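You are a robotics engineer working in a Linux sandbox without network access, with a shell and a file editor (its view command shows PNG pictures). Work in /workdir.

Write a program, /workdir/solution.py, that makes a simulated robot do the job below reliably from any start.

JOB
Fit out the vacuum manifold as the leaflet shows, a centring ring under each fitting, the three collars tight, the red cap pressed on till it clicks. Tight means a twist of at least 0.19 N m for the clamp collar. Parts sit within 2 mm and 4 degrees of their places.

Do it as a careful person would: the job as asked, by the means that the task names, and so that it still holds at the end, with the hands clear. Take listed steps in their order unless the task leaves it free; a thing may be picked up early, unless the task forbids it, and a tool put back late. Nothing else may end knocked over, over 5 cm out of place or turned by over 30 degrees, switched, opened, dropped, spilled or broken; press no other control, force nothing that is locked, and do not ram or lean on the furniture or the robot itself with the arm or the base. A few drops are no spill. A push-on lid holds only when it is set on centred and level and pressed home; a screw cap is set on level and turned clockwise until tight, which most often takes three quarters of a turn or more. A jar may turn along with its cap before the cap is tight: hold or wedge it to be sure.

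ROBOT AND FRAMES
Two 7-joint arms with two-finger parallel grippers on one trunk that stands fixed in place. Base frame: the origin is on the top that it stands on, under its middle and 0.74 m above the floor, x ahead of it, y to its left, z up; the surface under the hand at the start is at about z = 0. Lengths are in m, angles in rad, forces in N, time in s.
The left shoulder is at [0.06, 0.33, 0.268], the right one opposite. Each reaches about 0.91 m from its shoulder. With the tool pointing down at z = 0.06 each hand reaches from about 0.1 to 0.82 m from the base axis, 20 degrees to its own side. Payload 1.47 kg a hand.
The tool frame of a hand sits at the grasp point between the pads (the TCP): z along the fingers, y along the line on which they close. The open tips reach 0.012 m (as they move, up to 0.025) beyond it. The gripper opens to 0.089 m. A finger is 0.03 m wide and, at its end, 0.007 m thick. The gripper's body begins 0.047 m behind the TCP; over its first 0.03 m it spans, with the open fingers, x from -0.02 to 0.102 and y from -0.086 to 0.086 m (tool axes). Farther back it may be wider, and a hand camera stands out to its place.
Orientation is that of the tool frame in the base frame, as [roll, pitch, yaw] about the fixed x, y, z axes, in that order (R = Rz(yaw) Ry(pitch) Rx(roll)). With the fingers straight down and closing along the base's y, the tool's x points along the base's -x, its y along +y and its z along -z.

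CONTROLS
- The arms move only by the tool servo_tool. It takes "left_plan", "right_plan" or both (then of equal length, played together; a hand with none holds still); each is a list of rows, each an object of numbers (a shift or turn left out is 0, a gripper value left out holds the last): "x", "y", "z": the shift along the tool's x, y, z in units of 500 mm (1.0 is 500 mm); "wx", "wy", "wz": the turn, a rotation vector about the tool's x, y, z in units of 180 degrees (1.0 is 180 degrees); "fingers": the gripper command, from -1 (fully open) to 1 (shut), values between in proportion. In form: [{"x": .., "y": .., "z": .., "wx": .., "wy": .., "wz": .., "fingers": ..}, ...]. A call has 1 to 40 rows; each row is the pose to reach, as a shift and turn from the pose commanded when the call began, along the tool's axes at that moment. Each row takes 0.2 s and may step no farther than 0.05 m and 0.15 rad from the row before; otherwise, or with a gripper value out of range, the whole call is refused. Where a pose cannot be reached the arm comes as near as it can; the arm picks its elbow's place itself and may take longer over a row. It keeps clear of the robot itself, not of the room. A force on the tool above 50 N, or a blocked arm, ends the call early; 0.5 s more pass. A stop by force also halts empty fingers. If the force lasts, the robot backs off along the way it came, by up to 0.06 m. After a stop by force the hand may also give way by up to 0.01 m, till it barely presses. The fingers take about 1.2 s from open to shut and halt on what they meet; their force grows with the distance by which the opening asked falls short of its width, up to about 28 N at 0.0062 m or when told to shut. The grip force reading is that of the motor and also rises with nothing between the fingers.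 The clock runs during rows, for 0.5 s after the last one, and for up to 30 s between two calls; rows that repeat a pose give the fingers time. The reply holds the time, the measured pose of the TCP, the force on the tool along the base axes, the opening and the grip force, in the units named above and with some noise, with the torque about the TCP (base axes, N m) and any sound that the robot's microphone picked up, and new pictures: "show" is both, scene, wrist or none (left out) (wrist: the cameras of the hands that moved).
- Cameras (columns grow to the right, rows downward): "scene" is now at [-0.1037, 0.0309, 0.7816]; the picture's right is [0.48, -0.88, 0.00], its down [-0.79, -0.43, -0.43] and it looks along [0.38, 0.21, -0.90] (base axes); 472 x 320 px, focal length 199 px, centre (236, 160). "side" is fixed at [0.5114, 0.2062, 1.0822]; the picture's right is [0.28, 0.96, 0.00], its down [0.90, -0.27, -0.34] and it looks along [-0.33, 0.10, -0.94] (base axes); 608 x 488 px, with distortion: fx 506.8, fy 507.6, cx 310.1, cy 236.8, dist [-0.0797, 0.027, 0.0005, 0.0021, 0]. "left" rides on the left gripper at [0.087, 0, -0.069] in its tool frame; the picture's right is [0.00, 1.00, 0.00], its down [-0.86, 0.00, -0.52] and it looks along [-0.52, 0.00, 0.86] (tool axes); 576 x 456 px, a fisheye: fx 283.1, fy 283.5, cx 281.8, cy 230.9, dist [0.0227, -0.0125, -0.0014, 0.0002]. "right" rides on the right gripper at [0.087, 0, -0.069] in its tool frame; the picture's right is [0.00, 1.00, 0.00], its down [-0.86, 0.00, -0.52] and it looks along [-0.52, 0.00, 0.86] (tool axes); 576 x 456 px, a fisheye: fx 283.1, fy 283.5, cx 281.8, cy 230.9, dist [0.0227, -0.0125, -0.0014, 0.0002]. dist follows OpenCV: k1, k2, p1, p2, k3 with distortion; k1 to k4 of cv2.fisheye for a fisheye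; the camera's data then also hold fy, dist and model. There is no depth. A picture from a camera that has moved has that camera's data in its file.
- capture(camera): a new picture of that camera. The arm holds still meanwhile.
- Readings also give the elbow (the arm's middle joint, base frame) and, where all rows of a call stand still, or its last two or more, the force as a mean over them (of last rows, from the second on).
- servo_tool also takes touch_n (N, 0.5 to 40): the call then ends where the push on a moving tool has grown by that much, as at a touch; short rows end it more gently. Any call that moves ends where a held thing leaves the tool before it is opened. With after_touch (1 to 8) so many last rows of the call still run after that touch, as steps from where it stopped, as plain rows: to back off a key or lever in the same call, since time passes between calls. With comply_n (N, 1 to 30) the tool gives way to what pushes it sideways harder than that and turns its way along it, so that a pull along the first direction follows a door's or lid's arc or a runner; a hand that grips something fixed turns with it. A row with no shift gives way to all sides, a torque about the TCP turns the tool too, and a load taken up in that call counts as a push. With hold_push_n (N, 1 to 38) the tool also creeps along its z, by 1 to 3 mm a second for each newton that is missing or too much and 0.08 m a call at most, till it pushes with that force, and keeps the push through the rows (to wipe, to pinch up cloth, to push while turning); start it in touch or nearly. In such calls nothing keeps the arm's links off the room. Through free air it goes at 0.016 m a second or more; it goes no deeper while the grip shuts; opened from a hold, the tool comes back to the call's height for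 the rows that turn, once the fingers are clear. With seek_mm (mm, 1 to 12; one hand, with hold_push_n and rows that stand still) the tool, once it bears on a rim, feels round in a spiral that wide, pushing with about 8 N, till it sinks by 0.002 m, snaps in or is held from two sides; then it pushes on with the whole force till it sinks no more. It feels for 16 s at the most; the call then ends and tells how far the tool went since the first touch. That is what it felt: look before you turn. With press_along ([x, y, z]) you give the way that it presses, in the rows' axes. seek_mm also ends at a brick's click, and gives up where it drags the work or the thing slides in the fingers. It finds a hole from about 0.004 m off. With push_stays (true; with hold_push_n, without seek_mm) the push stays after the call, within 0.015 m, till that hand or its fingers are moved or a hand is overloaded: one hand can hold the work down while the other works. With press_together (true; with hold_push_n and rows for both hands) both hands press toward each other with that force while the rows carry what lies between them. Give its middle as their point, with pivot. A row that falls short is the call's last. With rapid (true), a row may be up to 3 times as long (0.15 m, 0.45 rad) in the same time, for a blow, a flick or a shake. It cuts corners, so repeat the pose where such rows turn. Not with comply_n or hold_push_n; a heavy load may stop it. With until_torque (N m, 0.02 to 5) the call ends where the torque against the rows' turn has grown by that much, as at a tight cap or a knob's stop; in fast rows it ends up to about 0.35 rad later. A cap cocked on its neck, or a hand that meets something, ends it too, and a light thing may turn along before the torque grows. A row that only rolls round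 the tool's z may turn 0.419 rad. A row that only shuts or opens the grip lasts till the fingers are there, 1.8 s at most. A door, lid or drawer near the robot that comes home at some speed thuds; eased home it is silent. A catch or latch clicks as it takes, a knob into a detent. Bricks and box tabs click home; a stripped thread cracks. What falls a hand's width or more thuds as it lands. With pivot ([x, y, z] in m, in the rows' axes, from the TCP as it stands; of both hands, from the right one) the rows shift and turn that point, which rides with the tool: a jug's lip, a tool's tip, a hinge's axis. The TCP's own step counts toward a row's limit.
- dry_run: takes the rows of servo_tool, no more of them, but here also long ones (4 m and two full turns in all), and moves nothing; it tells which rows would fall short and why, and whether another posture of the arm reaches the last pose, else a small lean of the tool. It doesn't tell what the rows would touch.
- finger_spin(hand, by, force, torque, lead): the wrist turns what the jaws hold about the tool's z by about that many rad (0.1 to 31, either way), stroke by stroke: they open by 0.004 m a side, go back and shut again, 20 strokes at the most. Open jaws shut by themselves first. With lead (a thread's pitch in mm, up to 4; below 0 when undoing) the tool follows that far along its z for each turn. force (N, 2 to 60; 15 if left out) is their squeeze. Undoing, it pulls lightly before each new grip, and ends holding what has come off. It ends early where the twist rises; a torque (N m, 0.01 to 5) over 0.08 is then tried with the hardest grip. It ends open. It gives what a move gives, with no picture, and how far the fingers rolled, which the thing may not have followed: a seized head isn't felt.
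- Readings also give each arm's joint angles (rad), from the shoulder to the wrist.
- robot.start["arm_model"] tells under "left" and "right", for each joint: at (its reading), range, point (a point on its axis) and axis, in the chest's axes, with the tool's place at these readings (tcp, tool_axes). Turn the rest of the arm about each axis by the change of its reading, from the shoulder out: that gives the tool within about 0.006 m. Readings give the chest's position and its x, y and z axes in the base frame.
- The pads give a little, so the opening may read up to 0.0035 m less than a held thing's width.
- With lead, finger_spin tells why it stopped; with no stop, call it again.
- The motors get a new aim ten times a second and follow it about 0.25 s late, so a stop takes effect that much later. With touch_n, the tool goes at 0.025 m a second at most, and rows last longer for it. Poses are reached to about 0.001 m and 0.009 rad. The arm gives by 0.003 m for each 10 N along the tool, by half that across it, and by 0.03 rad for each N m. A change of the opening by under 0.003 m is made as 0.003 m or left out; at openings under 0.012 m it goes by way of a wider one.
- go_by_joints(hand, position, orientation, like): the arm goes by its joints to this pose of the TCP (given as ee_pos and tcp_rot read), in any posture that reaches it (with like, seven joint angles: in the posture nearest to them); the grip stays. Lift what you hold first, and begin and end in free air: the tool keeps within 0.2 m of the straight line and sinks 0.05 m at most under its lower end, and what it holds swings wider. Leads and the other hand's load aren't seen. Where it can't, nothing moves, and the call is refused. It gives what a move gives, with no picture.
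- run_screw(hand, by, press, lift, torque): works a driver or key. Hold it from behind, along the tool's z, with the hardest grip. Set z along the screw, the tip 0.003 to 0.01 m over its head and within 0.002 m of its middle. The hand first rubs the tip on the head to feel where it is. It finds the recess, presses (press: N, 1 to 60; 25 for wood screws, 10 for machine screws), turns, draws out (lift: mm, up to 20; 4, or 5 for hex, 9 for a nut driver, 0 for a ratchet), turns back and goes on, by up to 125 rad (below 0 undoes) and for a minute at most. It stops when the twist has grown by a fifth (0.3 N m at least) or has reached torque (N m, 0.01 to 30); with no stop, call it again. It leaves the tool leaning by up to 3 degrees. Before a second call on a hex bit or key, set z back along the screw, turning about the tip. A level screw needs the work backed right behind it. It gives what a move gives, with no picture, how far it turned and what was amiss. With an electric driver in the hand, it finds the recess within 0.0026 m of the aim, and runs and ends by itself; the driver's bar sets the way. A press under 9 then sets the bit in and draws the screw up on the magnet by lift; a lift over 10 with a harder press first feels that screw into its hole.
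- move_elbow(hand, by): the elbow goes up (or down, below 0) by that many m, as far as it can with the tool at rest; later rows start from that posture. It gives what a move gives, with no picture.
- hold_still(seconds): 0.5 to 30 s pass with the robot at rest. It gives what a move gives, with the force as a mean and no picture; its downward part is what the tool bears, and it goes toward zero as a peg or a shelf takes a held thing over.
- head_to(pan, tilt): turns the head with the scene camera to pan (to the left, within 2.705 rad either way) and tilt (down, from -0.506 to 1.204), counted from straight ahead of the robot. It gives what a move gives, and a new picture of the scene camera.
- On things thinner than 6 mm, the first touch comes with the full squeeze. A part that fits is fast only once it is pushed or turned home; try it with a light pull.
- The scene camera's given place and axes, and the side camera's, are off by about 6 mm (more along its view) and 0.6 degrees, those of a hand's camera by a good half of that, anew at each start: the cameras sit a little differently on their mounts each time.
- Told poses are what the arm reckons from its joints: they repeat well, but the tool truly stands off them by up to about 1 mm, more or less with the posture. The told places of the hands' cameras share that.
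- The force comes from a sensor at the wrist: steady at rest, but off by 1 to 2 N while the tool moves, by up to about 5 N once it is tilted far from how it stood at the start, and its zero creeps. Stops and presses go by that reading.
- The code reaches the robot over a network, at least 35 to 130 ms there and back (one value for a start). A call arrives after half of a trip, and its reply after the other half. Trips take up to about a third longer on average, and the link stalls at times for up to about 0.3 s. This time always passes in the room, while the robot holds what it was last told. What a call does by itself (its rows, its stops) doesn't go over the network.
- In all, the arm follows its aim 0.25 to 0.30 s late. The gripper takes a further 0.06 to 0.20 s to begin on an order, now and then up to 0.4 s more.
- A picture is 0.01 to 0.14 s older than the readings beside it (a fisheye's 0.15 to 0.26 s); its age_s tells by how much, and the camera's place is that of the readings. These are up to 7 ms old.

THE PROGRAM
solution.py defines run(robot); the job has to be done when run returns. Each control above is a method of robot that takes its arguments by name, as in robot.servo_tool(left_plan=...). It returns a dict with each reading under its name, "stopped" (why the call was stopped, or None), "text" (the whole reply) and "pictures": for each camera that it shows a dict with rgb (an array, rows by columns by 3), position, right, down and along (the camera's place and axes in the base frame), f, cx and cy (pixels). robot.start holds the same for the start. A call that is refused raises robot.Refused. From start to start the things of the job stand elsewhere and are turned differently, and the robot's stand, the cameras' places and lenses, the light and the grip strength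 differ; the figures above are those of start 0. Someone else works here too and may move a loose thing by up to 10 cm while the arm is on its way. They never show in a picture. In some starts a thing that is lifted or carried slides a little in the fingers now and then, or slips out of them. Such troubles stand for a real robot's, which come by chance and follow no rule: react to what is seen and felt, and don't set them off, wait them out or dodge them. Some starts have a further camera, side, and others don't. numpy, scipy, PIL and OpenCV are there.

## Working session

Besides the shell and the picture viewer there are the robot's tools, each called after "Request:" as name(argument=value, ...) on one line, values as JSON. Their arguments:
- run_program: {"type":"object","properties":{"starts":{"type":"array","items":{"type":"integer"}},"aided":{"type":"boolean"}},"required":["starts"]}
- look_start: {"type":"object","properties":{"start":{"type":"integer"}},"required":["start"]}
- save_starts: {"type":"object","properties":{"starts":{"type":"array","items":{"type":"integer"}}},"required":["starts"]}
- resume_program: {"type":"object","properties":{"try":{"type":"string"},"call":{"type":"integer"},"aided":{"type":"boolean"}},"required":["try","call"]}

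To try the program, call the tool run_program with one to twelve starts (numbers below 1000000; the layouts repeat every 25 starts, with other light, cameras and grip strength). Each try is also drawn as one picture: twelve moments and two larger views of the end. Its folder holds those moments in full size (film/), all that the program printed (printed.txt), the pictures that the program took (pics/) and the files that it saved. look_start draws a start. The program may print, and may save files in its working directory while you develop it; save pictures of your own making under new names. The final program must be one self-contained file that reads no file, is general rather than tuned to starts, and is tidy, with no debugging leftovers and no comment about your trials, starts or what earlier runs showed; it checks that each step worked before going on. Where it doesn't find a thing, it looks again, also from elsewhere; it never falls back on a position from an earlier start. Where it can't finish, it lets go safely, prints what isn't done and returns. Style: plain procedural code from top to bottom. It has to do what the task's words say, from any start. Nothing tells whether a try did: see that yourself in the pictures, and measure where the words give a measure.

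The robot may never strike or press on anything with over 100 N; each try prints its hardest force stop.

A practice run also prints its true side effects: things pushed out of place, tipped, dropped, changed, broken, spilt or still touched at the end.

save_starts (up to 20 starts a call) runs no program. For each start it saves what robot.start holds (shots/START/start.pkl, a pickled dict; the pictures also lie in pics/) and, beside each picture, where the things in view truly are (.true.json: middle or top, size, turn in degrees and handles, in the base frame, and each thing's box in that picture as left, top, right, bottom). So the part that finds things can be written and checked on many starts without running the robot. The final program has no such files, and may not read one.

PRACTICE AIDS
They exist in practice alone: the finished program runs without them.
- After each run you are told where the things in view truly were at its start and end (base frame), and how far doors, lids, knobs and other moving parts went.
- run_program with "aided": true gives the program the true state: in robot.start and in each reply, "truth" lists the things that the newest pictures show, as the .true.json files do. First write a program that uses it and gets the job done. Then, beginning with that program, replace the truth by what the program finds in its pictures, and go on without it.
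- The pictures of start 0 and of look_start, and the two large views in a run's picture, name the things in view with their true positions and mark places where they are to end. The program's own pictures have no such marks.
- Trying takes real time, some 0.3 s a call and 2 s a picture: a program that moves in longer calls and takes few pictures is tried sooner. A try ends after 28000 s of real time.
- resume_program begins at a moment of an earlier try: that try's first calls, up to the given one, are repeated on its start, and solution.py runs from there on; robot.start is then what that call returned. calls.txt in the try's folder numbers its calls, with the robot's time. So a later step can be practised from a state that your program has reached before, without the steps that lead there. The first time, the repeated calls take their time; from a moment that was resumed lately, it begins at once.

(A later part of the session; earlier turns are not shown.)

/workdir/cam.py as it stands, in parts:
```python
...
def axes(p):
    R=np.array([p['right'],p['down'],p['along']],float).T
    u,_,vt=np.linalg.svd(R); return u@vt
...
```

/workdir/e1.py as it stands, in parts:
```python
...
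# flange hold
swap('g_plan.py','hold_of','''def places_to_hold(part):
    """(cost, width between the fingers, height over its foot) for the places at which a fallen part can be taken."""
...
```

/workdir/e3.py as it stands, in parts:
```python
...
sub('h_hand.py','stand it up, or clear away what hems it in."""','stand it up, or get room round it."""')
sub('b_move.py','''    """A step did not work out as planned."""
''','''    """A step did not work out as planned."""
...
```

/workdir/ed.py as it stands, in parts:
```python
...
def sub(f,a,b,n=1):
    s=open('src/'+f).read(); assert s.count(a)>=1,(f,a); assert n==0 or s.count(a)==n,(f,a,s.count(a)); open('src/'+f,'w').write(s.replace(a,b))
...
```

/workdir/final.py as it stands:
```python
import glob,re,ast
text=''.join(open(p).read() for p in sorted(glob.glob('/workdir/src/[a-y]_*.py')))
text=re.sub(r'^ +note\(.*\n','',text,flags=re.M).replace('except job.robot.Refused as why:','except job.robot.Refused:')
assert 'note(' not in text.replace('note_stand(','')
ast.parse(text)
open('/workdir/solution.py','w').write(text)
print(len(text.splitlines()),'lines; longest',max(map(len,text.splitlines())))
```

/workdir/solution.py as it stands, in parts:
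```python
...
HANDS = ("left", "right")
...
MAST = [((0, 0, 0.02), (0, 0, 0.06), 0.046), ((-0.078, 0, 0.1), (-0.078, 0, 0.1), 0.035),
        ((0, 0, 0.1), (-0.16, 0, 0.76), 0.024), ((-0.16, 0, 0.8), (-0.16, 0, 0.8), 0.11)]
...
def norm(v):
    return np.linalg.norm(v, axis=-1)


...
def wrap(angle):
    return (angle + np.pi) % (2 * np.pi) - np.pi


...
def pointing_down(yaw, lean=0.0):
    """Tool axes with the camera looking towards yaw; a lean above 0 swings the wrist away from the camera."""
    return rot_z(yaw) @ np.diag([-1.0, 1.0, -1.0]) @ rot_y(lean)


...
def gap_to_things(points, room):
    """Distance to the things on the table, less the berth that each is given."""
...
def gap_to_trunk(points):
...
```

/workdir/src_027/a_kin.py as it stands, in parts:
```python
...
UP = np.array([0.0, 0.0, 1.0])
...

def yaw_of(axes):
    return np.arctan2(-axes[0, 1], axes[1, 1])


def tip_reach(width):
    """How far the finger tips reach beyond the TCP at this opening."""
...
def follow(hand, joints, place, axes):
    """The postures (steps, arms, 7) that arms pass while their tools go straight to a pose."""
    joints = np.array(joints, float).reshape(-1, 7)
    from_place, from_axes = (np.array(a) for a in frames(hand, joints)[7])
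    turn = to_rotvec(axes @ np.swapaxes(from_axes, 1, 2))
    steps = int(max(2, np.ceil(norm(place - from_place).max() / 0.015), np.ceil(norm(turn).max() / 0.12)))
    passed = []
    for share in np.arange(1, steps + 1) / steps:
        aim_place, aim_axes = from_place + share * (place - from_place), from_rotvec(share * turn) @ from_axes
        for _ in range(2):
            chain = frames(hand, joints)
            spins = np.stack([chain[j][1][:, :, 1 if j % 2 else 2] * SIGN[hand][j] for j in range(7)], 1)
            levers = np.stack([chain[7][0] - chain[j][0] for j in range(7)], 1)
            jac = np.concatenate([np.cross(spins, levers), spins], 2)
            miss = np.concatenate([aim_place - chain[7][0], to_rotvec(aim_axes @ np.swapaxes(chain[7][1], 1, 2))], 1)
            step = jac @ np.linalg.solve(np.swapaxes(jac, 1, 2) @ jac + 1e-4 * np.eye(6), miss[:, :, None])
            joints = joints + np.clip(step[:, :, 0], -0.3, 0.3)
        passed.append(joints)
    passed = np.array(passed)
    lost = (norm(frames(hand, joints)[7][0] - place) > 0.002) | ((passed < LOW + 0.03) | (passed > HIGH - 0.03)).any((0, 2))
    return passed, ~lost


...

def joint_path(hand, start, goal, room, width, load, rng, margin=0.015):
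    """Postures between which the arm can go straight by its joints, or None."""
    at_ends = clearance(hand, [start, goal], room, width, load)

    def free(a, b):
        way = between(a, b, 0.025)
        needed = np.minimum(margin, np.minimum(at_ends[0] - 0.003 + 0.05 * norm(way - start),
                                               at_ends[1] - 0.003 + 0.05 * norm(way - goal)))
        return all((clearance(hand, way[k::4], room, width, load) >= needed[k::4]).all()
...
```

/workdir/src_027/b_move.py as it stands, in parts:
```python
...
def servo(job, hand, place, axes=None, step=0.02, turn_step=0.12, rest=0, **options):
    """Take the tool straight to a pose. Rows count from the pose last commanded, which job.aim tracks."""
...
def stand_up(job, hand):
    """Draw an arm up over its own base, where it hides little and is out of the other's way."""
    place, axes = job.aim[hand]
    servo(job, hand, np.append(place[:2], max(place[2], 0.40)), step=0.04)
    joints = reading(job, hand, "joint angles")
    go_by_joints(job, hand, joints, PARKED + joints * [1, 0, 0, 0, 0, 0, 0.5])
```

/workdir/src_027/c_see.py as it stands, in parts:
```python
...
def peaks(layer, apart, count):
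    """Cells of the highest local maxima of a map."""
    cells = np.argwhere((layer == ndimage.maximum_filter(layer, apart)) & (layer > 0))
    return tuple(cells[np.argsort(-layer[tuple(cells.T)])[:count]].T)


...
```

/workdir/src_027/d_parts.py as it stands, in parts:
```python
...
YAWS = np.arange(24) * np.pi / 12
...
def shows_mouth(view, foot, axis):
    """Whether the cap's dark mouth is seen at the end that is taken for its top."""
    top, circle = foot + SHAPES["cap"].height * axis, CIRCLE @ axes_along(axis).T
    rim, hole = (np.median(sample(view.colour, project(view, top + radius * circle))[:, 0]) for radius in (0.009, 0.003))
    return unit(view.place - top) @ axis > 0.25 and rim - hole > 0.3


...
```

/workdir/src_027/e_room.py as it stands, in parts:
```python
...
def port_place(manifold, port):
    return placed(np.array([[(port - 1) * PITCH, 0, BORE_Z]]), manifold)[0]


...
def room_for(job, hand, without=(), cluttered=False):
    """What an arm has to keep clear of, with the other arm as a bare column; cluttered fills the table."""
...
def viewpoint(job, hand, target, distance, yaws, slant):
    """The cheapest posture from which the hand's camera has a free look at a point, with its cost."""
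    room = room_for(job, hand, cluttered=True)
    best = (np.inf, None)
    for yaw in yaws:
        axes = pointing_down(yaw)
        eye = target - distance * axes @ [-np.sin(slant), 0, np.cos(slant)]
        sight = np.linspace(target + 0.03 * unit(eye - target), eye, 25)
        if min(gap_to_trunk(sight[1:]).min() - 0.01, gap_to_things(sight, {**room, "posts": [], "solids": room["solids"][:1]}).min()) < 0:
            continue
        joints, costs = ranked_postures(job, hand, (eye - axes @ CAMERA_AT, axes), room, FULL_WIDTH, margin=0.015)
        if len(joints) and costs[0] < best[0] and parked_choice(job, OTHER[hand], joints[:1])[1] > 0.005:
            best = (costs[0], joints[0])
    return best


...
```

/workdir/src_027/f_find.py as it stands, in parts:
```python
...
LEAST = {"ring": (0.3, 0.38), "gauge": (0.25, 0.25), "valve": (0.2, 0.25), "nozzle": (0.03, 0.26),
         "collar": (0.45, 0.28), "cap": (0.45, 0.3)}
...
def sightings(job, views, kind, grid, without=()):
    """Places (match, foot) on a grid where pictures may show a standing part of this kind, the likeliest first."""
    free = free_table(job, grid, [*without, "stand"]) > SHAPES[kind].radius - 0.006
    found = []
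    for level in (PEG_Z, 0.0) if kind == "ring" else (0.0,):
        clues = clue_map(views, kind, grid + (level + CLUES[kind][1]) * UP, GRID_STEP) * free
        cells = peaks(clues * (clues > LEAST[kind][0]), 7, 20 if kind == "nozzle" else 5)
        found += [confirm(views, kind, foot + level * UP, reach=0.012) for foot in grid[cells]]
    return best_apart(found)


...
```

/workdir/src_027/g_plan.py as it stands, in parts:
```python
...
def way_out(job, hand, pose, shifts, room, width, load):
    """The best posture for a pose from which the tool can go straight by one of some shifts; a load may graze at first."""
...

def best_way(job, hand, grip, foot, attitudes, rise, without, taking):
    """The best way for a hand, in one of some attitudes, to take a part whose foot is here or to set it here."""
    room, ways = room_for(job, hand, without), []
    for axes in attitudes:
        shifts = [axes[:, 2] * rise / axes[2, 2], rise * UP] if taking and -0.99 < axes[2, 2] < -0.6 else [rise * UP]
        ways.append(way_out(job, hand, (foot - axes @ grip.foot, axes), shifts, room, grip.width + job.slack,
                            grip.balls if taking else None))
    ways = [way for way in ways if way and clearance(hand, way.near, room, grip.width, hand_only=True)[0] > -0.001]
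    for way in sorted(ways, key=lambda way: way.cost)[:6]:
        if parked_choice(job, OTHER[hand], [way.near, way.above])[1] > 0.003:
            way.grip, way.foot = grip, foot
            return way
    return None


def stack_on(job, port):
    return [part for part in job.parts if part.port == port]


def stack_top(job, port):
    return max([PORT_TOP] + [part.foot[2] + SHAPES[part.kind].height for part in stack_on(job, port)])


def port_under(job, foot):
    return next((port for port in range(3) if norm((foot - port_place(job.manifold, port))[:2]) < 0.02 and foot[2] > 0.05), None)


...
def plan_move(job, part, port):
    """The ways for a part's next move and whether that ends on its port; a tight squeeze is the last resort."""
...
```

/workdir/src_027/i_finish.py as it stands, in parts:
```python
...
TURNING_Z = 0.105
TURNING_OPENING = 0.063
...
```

```bash
cd /workdir && python3 - <<'EOF'
from ed import *
sub('a_kin.py','''def yaw_of(axes):
    return np.arctan2(-axes[0, 1], axes[1, 1])


''','',1)
sub('a_kin.py','            miss = np.concatenate([aim_place','            error = np.concatenate([aim_place',1)
sub('a_kin.py','miss[:, :, None]','error[:, :, None]',1)
s=open('src/a_kin.py').read();i=s.index('def joint_path');s=s[:i]+s[i:].replace('sample','trial');open('src/a_kin.py','w').write(s)
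sub('b_move.py','''    place, axes = job.aim[hand]
    servo(job, hand, np.append(place[:2]''','''    place = job.aim[hand][0]
    servo(job, hand, np.append(place[:2]''',1)
sub('g_plan.py','attitudes, rise, without, taking','attitudes, lift, without, taking',1)
sub('g_plan.py','shifts = [axes[:, 2] * rise / axes[2, 2], rise * UP] if taking and -0.99 < axes[2, 2] < -0.6 else [rise * UP]','shifts = [axes[:, 2] * lift / axes[2, 2], lift * UP] if taking and -0.99 < axes[2, 2] < -0.6 else [lift * UP]',1)
EOF
grep -n '.\{127,\}' src/*.py | grep -v "note(" | cut -c1-175
```

```text
src/c_see.py:92:    rows = [(*point, radius) for a, b, radius in MAST[:3] for point in np.linspace(a, b, 2 + int(norm(np.subtract(b, a)) / 0.015))]
src/d_parts.py:34:                                  [(26.6, 10.8, 0), (12, 26, 0), (6.5, 30.5, 0), (6.1, 54.3, 0)], [(12, 12, 25), (6.5, 32, 52)])}
src/d_parts.py:187:        scores = np.array([sum(evidence(view, kind, middle, tipped, step * cube, step > 0.001) for view in views) for tipped in axes])
src/d_parts.py:209:    if kind == "ring" and axis[2] < 0 or kind == "cap" and any(shows_mouth(view, middle - half * axis, axis) for view in views):
src/e_room.py:55:    return {"posts": posts, "capsules": capsules, "solids": solids, "other arm": (column, np.where(column[:, 2] < 0.2, 0.03, 0.065))}
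src/e_room.py:134:        if min(gap_to_trunk(sight[1:]).min() - 0.01, gap_to_things(sight, {**room, "posts": [], "solids": room["solids"][:1]}).min()) < 0:
src/f_find.py:35:    return [(match, foot) for k, (match, foot) in enumerate(found) if all(norm(foot - better) > 0.03 for _, better in found[:k])]
src/f_find.py:56:    for spot in grid[peaks(clues * free * (clues > 0.35 * LEAST[kind][0]) * promise ** 0.25, 11, 8 if kind == "nozzle" else 3)]:
src/f_find.py:87:    balls = [part_balls(part.kind, part.foot, part.axis, around=12) for part in job.parts if part.foot is not None and part.port is None]
src/f_find.py:93:    apart = np.min([np.full(len(YAWS), np.pi)] + [np.abs(wrap(YAWS - np.arctan2(*(spot - view.place)[1::-1]))) for view in earlier], 0)
src/g_plan.py:31:    """A part in the hand: its width, its foot, axis and covering balls in the tool's frame, and the lean to set it down with."""
src/g_plan.py:78:    return next((port for port in range(3) if norm((foot - port_place(job.manifold, port))[:2]) < 0.02 and foot[2] > 0.05), None)
src/g_plan.py:83:    return best_way(job, hand, grip, foot, attitudes, max(max(stack_top(job, port) + 0.05, 0.165) - foot[2], 0.06), without, False)
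src/g_plan.py:157:            later, toll = slant - np.sign(slant) * max(abs(slant - later), np.pi / 2), 8 * max(abs(slant - later) - np.pi / 2, 0)
src/g_plan.py:168:                    yield toll + 3.3 * norm(axes[2, :2]) + 5 * abs(axes[2, 1]) + 250 * abs(offset) + 300 * (0.008 - depth), grip, axes
src/h_hand.py:232:    wanted = sorted((part for part in loose if part.kind == kind), key=lambda part: norm((part.foot - port_place(job.manifold, port))[:2]))
src/h_hand.py:235:    plan = next(filter(None, (plan_move(job, part, port if part.kind == kind else None) for part in wanted + neighbours)), None)
src/i_finish.py:17:        way = way_out(job, hand, (np.append(collar.foot[:2], TURNING_Z), pointing_down(yaw)), [0.11 * UP], room, TURNING_OPENING, None)
src/i_finish.py:84:    ways = [way_out(job, hand, (top + tips, pointing_down(yaw)), [0.07 * UP], room_for(job, hand, stack_on(job, cap.port)), 0.0, None)
```

```bash
cd /workdir && python3 - <<'EOF'
from ed import *
sub('c_see.py','''    rows = [(*point, radius) for a, b, radius in MAST[:3] for point in np.linspace(a, b, 2 + int(norm(np.subtract(b, a)) / 0.015))]''',
'''    rows = [(*point, radius) for a, b, radius in MAST[:3]
            for point in np.linspace(a, b, 2 + int(norm(np.subtract(b, a)) / 0.015))]''',1)
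sub('d_parts.py','''(6.1, 54.3, 0)], [(12, 12, 25), (6.5, 32, 52)])}''','''(6.1, 54.3, 0)],
                                  [(12, 12, 25), (6.5, 32, 52)])}''',1)
sub('d_parts.py','''step > 0.001) for view in views) for tipped in axes])''','''step > 0.001) for view in views)
                           for tipped in axes])''',1)
sub('d_parts.py','''    if kind == "ring" and axis[2] < 0 or kind == "cap" and any(shows_mouth(view, middle - half * axis, axis) for view in views):
''','''    wrong_way = kind == "cap" and any(shows_mouth(view, middle - half * axis, axis) for view in views)
    if wrong_way or kind == "ring" and axis[2] < 0:
''',1)
sub('e_room.py','''    return {"posts": posts, "capsules": capsules, "solids": solids, "other arm": (column, np.where(column[:, 2] < 0.2, 0.03, 0.065))}''',
'''    radii = np.where(column[:, 2] < 0.2, 0.03, 0.065)
    return {"posts": posts, "capsules": capsules, "solids": solids, "other arm": (column, radii)}''',1)
sub('e_room.py','''    room = room_for(job, hand, cluttered=True)
    best = (np.inf, None)
''','''    room = room_for(job, hand, cluttered=True)
    opaque = {**room, "posts": [], "solids": room["solids"][:1]}
    best = (np.inf, None)
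''',1)
sub('e_room.py','''        if min(gap_to_trunk(sight[1:]).min() - 0.01, gap_to_things(sight, {**room, "posts": [], "solids": room["solids"][:1]}).min()) < 0:''',
'''        if gap_to_trunk(sight[1:]).min() < 0.01 or gap_to_things(sight, opaque).min() < 0:''',1)
sub('f_find.py','''for k, (match, foot) in enumerate(found) if all(''','''for k, (match, foot) in enumerate(found)
            if all(''',1)
sub('f_find.py','''    found = []
    for spot in grid[peaks(clues * free * (clues > 0.35 * LEAST[kind][0]) * promise ** 0.25, 11, 8 if kind == "nozzle" else 3)]:''',
'''    clues = clues * free * (clues > 0.35 * LEAST[kind][0]) * promise ** 0.25
    found = []
    for spot in grid[peaks(clues, 11, 8 if kind == "nozzle" else 3)]:''',1)
sub('f_find.py','''around=12) for part in job.parts if part.foot is not None and part.port is None]''','''around=12)
             for part in job.parts if part.foot is not None and part.port is None]''',1)
sub('f_find.py','''    apart = np.min([np.full(len(YAWS), np.pi)] + [np.abs(wrap(YAWS - np.arctan2(*(spot - view.place)[1::-1]))) for view in earlier], 0)''',
'''    bearings = [np.arctan2(*(spot - view.place)[1::-1]) for view in earlier]
    apart = np.abs(wrap(YAWS[:, None] - np.array(bearings))).min(1, initial=np.pi)''',1)
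sub('g_plan.py','''"""A part in the hand: its width, its foot, axis and covering balls in the tool's frame, and the lean to set it down with."""''',
'''"""A held part: its width, its foot, axis and covering balls in the tool's frame, and the lean to set it down with."""''',1)
sub('g_plan.py','''    return next((port for port in range(3) if norm((foot - port_place(job.manifold, port))[:2]) < 0.02 and foot[2] > 0.05), None)''',
'''    return next((port for port in range(3) if off_port(job, foot, port) < 0.02 and foot[2] > 0.05), None)''',1)
sub('g_plan.py','''def port_under(job, foot):''','''def off_port(job, foot, port):
    return norm((foot - port_place(job.manifold, port))[:2])


def port_under(job, foot):''',1)
sub('g_plan.py','''    return best_way(job, hand, grip, foot, attitudes, max(max(stack_top(job, port) + 0.05, 0.165) - foot[2], 0.06), without, False)''',
'''    lift = max(max(stack_top(job, port) + 0.05, 0.165) - foot[2], 0.06)
    return best_way(job, hand, grip, foot, attitudes, lift, without, False)''',1)
sub('g_plan.py','''            later, toll = slant - np.sign(slant) * max(abs(slant - later), np.pi / 2), 8 * max(abs(slant - later) - np.pi / 2, 0)''',
'''            left_over = max(abs(slant - later), np.pi / 2)
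            later, toll = slant - np.sign(slant) * left_over, 8 * (left_over - np.pi / 2)''',1)
sub('g_plan.py','''                    yield toll + 3.3 * norm(axes[2, :2]) + 5 * abs(axes[2, 1]) + 250 * abs(offset) + 300 * (0.008 - depth), grip, axes''',
'''                    askew = 3.3 * norm(axes[2, :2]) + 5 * abs(axes[2, 1])
                    yield toll + askew + 250 * abs(offset) + 300 * (0.008 - depth), grip, axes''',1)
sub('h_hand.py','key=lambda part: norm((part.foot - port_place(job.manifold, port))[:2]))','key=lambda part: off_port(job, part.foot, port))',1)
sub('h_hand.py','''    plan = next(filter(None, (plan_move(job, part, port if part.kind == kind else None) for part in wanted + neighbours)), None)''',
'''    plans = (plan_move(job, part, port if part.kind == kind else None) for part in wanted + neighbours)
    plan = next(filter(None, plans), None)''',1)
sub('i_finish.py','''        way = way_out(job, hand, (np.append(collar.foot[:2], TURNING_Z), pointing_down(yaw)), [0.11 * UP], room, TURNING_OPENING, None)''',
'''        pose = (np.append(collar.foot[:2], TURNING_Z), pointing_down(yaw))
        way = way_out(job, hand, pose, [0.11 * UP], room, TURNING_OPENING, None)''',1)
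sub('i_finish.py','''    ways = [way_out(job, hand, (top + tips, pointing_down(yaw)), [0.07 * UP], room_for(job, hand, stack_on(job, cap.port)), 0.0, None)
''','''    rooms = {hand: room_for(job, hand, stack_on(job, cap.port)) for hand in HANDS}
    ways = [way_out(job, hand, (top + tips, pointing_down(yaw)), [0.07 * UP], rooms[hand], 0.0, None)
''',1)
EOF
python3 final.py && python3 unused.py && python3 -c "
import numpy as np
from solution import *
print(np.abs(wrap(YAWS[:, None] - np.array([]))).min(1, initial=np.pi)[:3],np.abs(wrap(YAWS[:, None] - np.array([0.,1]))).min(1, initial=np.pi)[:6])" && cat hook.py x4.py > tail.py && python3 build.py tail.py
```

```text
1909 lines; longest 126
unused top run
attrs never read {None}
1909 lines; over 130: 0 max 126
['            print(f"Setback: {trouble}.")', '            print(f"Setback: {trouble}.")', '        print(f"Giving up: {trouble}.")', '            print(f"Setback: {trouble}.")', '    print(f"Not done: {left}." if left else "The manifold is fitted out.")']
[3.14159265 3.14159265 3.14159265] [0.         0.26179939 0.47640122 0.21460184 0.04719755 0.30899694]
```

Request:
run_program(starts=[73,74,75,77,78,80], aided=true)

```text
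start 73: the program ran to its end; ended at 1604 s after 897 calls; force stops 0; side effects: none; picture: runs/028_start73/film.png
truly, at the start (base frame, m): centring ring middle [0.164, 0.605, 0.021], turned -81.0 degrees; gauge head middle [0.321, 0.366, 0.035], turned -111.0 degrees; centring ring middle [0.175, 0.536, 0.021], turned -81.0 degrees; vent valve middle [0.344, 0.212, 0.028], turned 127.0 degrees; centring ring middle [0.185, 0.467, 0.021], turned -81.0 degrees; hose nozzle middle [0.265, 0.659, 0.027], turned 5.0 degrees; clamp collar middle [0.418, 0.011, 0.011], turned 87.0 degrees; clamp collar middle [0.065, 0.196, 0.011], turned 133.0 degrees; clamp collar middle [0.315, 0.138, 0.011], turned -7.0 degrees; dust cap middle [0.053, -0.175, 0.012], turned 120.0 degrees; leaflet middle [0.578, 0.153, 0.133], turned -85.0 degrees; ring stand middle [0.175, 0.536, 0.011], turned -81.0 degrees
truly, at the end (base frame, m): centring ring middle [0.253, 0.11, 0.076], turned 132.0 degrees; gauge head middle [0.253, 0.289, 0.113], turned 138.0 degrees; centring ring middle [0.253, 0.2, 0.076], turned -138.0 degrees; vent valve middle [0.253, 0.2, 0.106], turned -174.0 degrees; centring ring middle [0.253, 0.289, 0.076], turned 24.0 degrees; hose nozzle middle [0.253, 0.11, 0.105], turned 158.0 degrees; clamp collar middle [0.253, 0.2, 0.078], turned 110.0 degrees; clamp collar middle [0.253, 0.29, 0.078], turned -49.0 degrees; clamp collar middle [0.253, 0.11, 0.078], turned -101.0 degrees; dust cap middle [0.253, 0.11, 0.126], turned 140.0 degrees
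Setback: dropped on purpose.
Setback: dropped on purpose.
Setback: dropped on purpose.
Setback: dropped on purpose.
Setback: dropped on purpose.
Setback: dropped on purpose.
The manifold is fitted out.

start 74: the program ran to its end; ended at 1891 s after 1022 calls; force stops 0; side effects: none; picture: runs/028_start74/film.png
truly, at the start (base frame, m): centring ring middle [0.375, 0.547, 0.021], turned -113.0 degrees; gauge head middle [0.376, 0.21, 0.035], turned 37.0 degrees; centring ring middle [0.348, 0.483, 0.021], turned -113.0 degrees; vent valve middle [0.478, 0.324, 0.028], turned 9.0 degrees; centring ring middle [0.321, 0.418, 0.021], turned -113.0 degrees; hose nozzle middle [0.59, 0.358, 0.027], turned -87.0 degrees; clamp collar middle [0.275, 0.017, 0.011], turned -97.0 degrees; clamp collar middle [0.185, 0.285, 0.011], turned -14.0 degrees; clamp collar middle [0.332, 0.138, 0.011], turned -146.0 degrees; dust cap middle [0.128, -0.043, 0.012], turned 174.0 degrees; leaflet middle [0.53, 0.017, 0.133], turned -129.0 degrees; ring stand middle [0.348, 0.483, 0.011], turned -113.0 degrees
truly, at the end (base frame, m): centring ring middle [0.186, 0.111, 0.076], turned -156.0 degrees; gauge head middle [0.314, 0.238, 0.113], turned 64.0 degrees; centring ring middle [0.313, 0.238, 0.076], turned -171.0 degrees; vent valve middle [0.25, 0.174, 0.106], turned -146.0 degrees; centring ring middle [0.25, 0.174, 0.076], turned 44.0 degrees; hose nozzle middle [0.186, 0.11, 0.105], turned -29.0 degrees; clamp collar middle [0.25, 0.175, 0.078], turned -51.0 degrees; clamp collar middle [0.313, 0.238, 0.078], turned 87.0 degrees; clamp collar middle [0.186, 0.111, 0.078], turned 176.0 degrees; dust cap middle [0.186, 0.11, 0.126],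 turned -48.0 degrees
Setback: dropped on purpose.
Setback: dropped on purpose.
Setback: dropped on purpose.
Setback: dropped on purpose.
Setback: dropped on purpose.
Setback: the fingers met something on their way to the collar.
Setback: dropped on purpose.
The manifold is fitted out.

start 75: the program ran to its end; ended at 1658 s after 919 calls; force stops 0; side effects: none; picture: runs/028_start75/film.png
truly, at the start (base frame, m): centring ring middle [0.218, 0.585, 0.021], turned -89.0 degrees; gauge head middle [0.414, 0.55, 0.035], turned -71.0 degrees; centring ring middle [0.22, 0.515, 0.021], turned -89.0 degrees; vent valve middle [0.159, 0.204, 0.028], turned 100.0 degrees; centring ring middle [0.222, 0.445, 0.021], turned -89.0 degrees; hose nozzle middle [0.079, 0.422, 0.027], turned 116.0 degrees; clamp collar middle [0.146, 0.084, 0.011], turned 93.0 degrees; clamp collar middle [0.128, -0.144, 0.011], turned -121.0 degrees; clamp collar middle [0.343, 0.324, 0.011], turned 102.0 degrees; dust cap middle [0.34, 0.216, 0.012], turned -76.0 degrees; leaflet middle [0.56, 0.282, 0.133], turned -89.0 degrees; ring stand middle [0.22, 0.515, 0.011], turned -89.0 degrees
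truly, at the end (base frame, m): centring ring middle [0.253, 0.11, 0.076], turned 135.0 degrees; gauge head middle [0.254, 0.29, 0.113], turned 147.0 degrees; centring ring middle [0.253, 0.2, 0.076], turned -119.0 degrees; vent valve middle [0.253, 0.2, 0.106], turned -166.0 degrees; centring ring middle [0.253, 0.29, 0.076], turned -11.0 degrees; hose nozzle middle [0.253, 0.11, 0.105], turned -96.0 degrees; clamp collar middle [0.253, 0.2, 0.078], turned -35.0 degrees; clamp collar middle [0.253, 0.11, 0.078], turned -64.0 degrees; clamp collar middle [0.253, 0.29, 0.078], turned 131.0 degrees; dust cap middle [0.253, 0.11, 0.126], turned -5.0 degrees
Setback: dropped on purpose.
Setback: dropped on purpose.
Setback: dropped on purpose.
Setback: dropped on purpose.
Setback: dropped on purpose.
Setback: dropped on purpose.
The manifold is fitted out.

start 77: the program ran to its end; ended at 1458 s after 835 calls; force stops 0; side effects: none; picture: runs/028_start77/film.png
truly, at the start (base frame, m): centring ring middle [0.429, 0.476, 0.021], turned -115.0 degrees; gauge head middle [0.357, 0.172, 0.035], turned -98.0 degrees; centring ring middle [0.4, 0.413, 0.021], turned -115.0 degrees; vent valve middle [0.166, 0.251, 0.028], turned -79.0 degrees; centring ring middle [0.371, 0.349, 0.021], turned -115.0 degrees; hose nozzle middle [0.558, 0.581, 0.027], turned 102.0 degrees; clamp collar middle [0.134, -0.02, 0.011], turned -71.0 degrees; clamp collar middle [0.228, 0.055, 0.011], turned 128.0 degrees; clamp collar middle [0.401, 0.104, 0.011], turned 137.0 degrees; dust cap middle [0.135, 0.201, 0.012], turned -21.0 degrees; ring stand middle [0.4, 0.413, 0.011], turned -115.0 degrees; leaflet middle [0.611, -0.011, 0.133], turned -134.0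 degrees
truly, at the end (base frame, m): centring ring middle [0.25, 0.175, 0.076], turned -172.0 degrees; gauge head middle [0.313, 0.239, 0.113], turned -36.0 degrees; centring ring middle [0.313, 0.239, 0.076], turned 157.0 degrees; vent valve middle [0.25, 0.175, 0.106], turned -29.0 degrees; centring ring middle [0.186, 0.111, 0.076], turned 129.0 degrees; hose nozzle middle [0.186, 0.111, 0.105], turned 116.0 degrees; clamp collar middle [0.186, 0.111, 0.078], turned -2.0 degrees; clamp collar middle [0.25, 0.175, 0.078], turned -159.0 degrees; clamp collar middle [0.313, 0.238, 0.078], turned -139.0 degrees; dust cap middle [0.186, 0.111, 0.126], turned 74.0 degrees
Setback: dropped on purpose.
Setback: the ring is not between the fingers.
Setback: dropped on purpose.
Setback: dropped on purpose.
Setback: dropped on purpose.
Setback: dropped on purpose.
Setback: dropped on purpose.
The manifold is fitted out.

start 78: the program ran to its end; ended at 1724 s after 967 calls; force stops 0; side effects: none; picture: runs/028_start78/film.png
truly, at the start (base frame, m): centring ring middle [0.215, 0.61, 0.021], turned -76.0 degrees; gauge head middle [0.359, 0.495, 0.035], turned 62.0 degrees; centring ring middle [0.232, 0.542, 0.021], turned -76.0 degrees; vent valve middle [0.08, 0.598, 0.028], turned -137.0 degrees; centring ring middle [0.249, 0.474, 0.021], turned -76.0 degrees; hose nozzle middle [0.402, 0.579, 0.027], turned -66.0 degrees; clamp collar middle [0.205, 0.006, 0.011], turned 138.0 degrees; clamp collar middle [0.346, 0.156, 0.011], turned 14.0 degrees; clamp collar middle [0.258, -0.239, 0.011], turned 104.0 degrees; dust cap middle [0.097, 0.001, 0.012], turned -141.0 degrees; leaflet middle [0.557, 0.115, 0.133], turned -103.0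 degrees; ring stand middle [0.232, 0.542, 0.011], turned -76.0 degrees
truly, at the end (base frame, m): centring ring middle [0.253, 0.11, 0.076], turned 179.0 degrees; gauge head middle [0.253, 0.289, 0.113], turned 75.0 degrees; centring ring middle [0.253, 0.29, 0.076], turned 166.0 degrees; vent valve middle [0.254, 0.199, 0.106], turned 142.0 degrees; centring ring middle [0.253, 0.2, 0.076], turned 111.0 degrees; hose nozzle middle [0.253, 0.11, 0.105], turned 103.0 degrees; clamp collar middle [0.253, 0.2, 0.078], turned 118.0 degrees; clamp collar middle [0.253, 0.29, 0.078], turned 97.0 degrees; clamp collar middle [0.253, 0.11, 0.078], turned 130.0 degrees; dust cap middle [0.253, 0.11, 0.126], turned 151.0 degrees
Setback: dropped on purpose.
Setback: dropped on purpose.
Setback: the valve slipped out of the fingers.
Setback: the left arm stopped (left hand): the held thing left the tool; the commanded pose is now the measured one.
Setback: dropped on purpose.
Setback: dropped on purpose.
Setback: dropped on purpose.
Setback: dropped on purpose.
The manifold is fitted out.

start 80: the program ran to its end; ended at 1707 s after 975 calls; force stops 0; side effects: none; picture: runs/028_start80/film.png
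truly, at the start (base frame, m): centring ring middle [0.556, 0.395, 0.021], turned -149.0 degrees; gauge head middle [0.183, 0.225, 0.035], turned -7.0 degrees; centring ring middle [0.496, 0.358, 0.021], turned -149.0 degrees; vent valve middle [0.326, 0.452, 0.028], turned 143.0 degrees; centring ring middle [0.436, 0.322, 0.021], turned -149.0 degrees; hose nozzle middle [0.422, 0.171, 0.027], turned 67.0 degrees; clamp collar middle [0.293, 0.096, 0.011], turned 173.0 degrees; clamp collar middle [0.06, -0.087, 0.011], turned -153.0 degrees; clamp collar middle [0.114, 0.007, 0.011], turned 69.0 degrees; dust cap middle [0.244, 0.007, 0.012], turned -170.0 degrees; leaflet middle [0.495, -0.113, 0.133], turned -134.0 degrees; ring stand middle [0.496, 0.358, 0.011], turned -149.0 degrees
truly, at the end (base frame, m): 
Setback: dropped on purpose.
Setback: the ring is not between the fingers.
Setback: dropped on purpose.
Setback: dropped on purpose.
Setback: dropped on purpose.
Setback: dropped on purpose.
Setback: dropped on purpose.
The manifold is fitted out.
```

View /workdir/runs/028_start80/film.png

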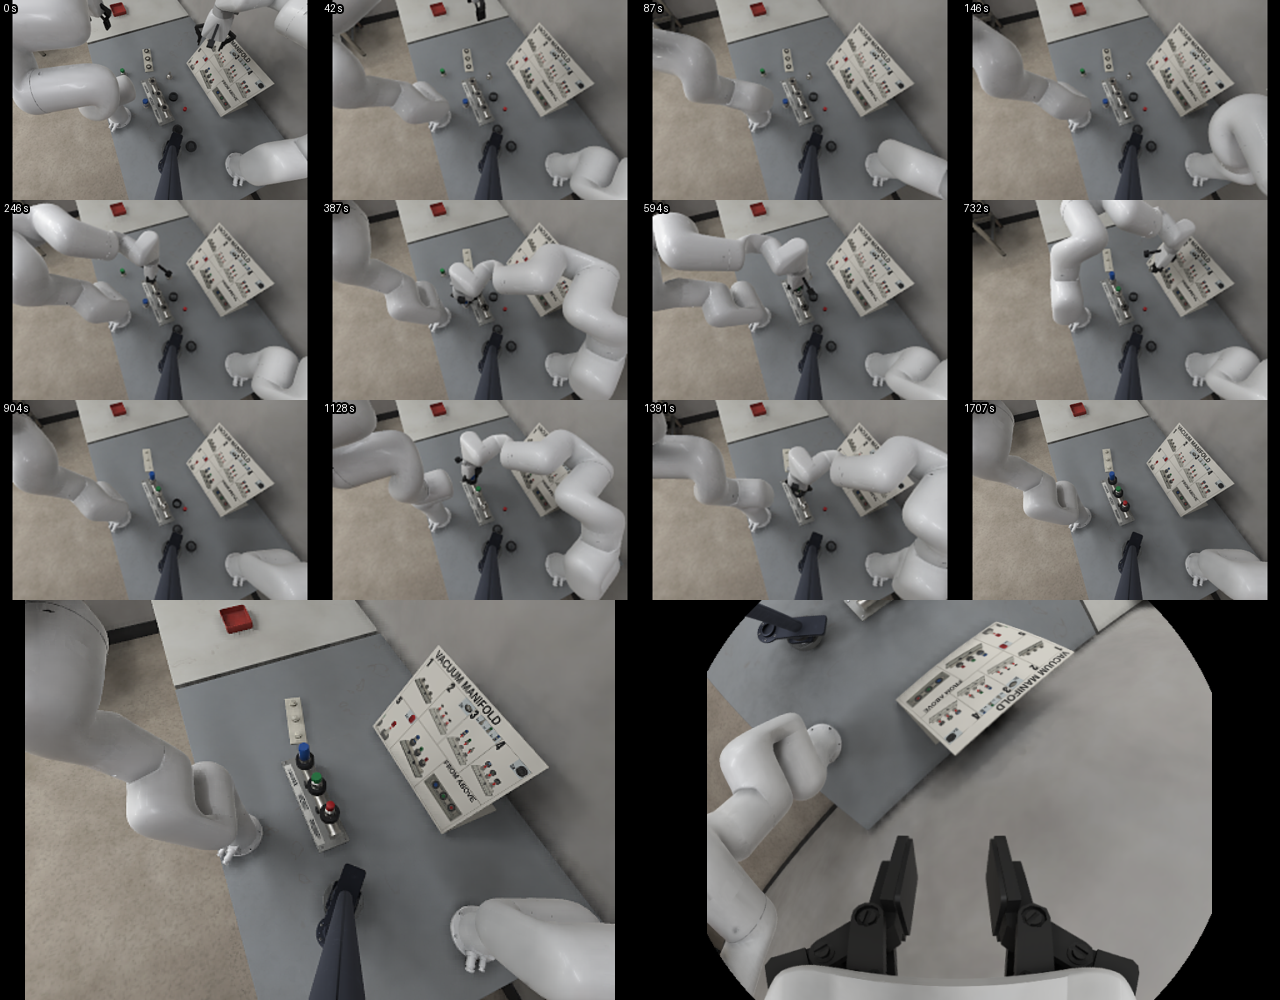

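```bash
cd /workdir && cp -r src src_028 && python3 final.py && python3 unused.py && cp solution.py final_028.py && grep -n "#" solution.py | cut -c1-140; grep -o "FORCE[^]]*]" runs/028*/log.txt | cut -c1-150 | head; ls runs/028_start80/film
```

```text
1909 lines; longest 126
unused top run
attrs never read {None}
1909 lines; over 130: 0 max 126
['            print(f"Setback: {trouble}.")', '            print(f"Setback: {trouble}.")', '        print(f"Giving up: {trouble}.")', '            print(f"Setback: {trouble}.")', '    print(f"Not done: {left}." if left else "The manifold is fitted out.")']
11:# ---------------------------------------------------------------- the robot
27:# Capsules (frame, from, to, radius) of the right arm; frame 7 is the tool's. The left mirrors it.
41:# Balls of one finger: x, y beyond the pad, height over the tip, radius.
47:# The camera mast: capsules (from, to, radius), and the middle and half size of the plate at its foot.
164:# ---------------------------------------------------------------- clearance
311:# ---------------------------------------------------------------- moving
392:# ---------------------------------------------------------------- pictures
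596:# ---------------------------------------------------------------- the parts
629:# What gives a part away: weights of red, green and blue (or edges), its height, and annuli (from, to, weight).
642:# Angles from upright at which a fallen part may come to rest.
830:# ---------------------------------------------------------------- getting about
1014:# ---------------------------------------------------------------- finding the parts
1017:# The least clue and the least match of the outline with which a part counts as found.
1136:        foot, axis = turned_over(kind, foot, axis)  # it was laid down the other way round
1258:# ---------------------------------------------------------------- planning a transfer
1260:# How each part is taken: height of the finger tips over its foot, its width there, and where to hold it when it lies.
1263:# Height of each part's foot when it is let go on a port.
1269:# How far from upright a part may be let go and still drop on to its foot.
1483:# ---------------------------------------------------------------- taking and setting down
1726:# ---------------------------------------------------------------- tightening and pressing
1835:# ---------------------------------------------------------------- the job
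00_0s.png
01_42s.png
02_87s.png
03_146s.png
04_246s.png
05_387s.png
06_594s.png
07_732s.png
08_904s.png
09_1128s.png
10_1391s.png
11_1707s.png
```

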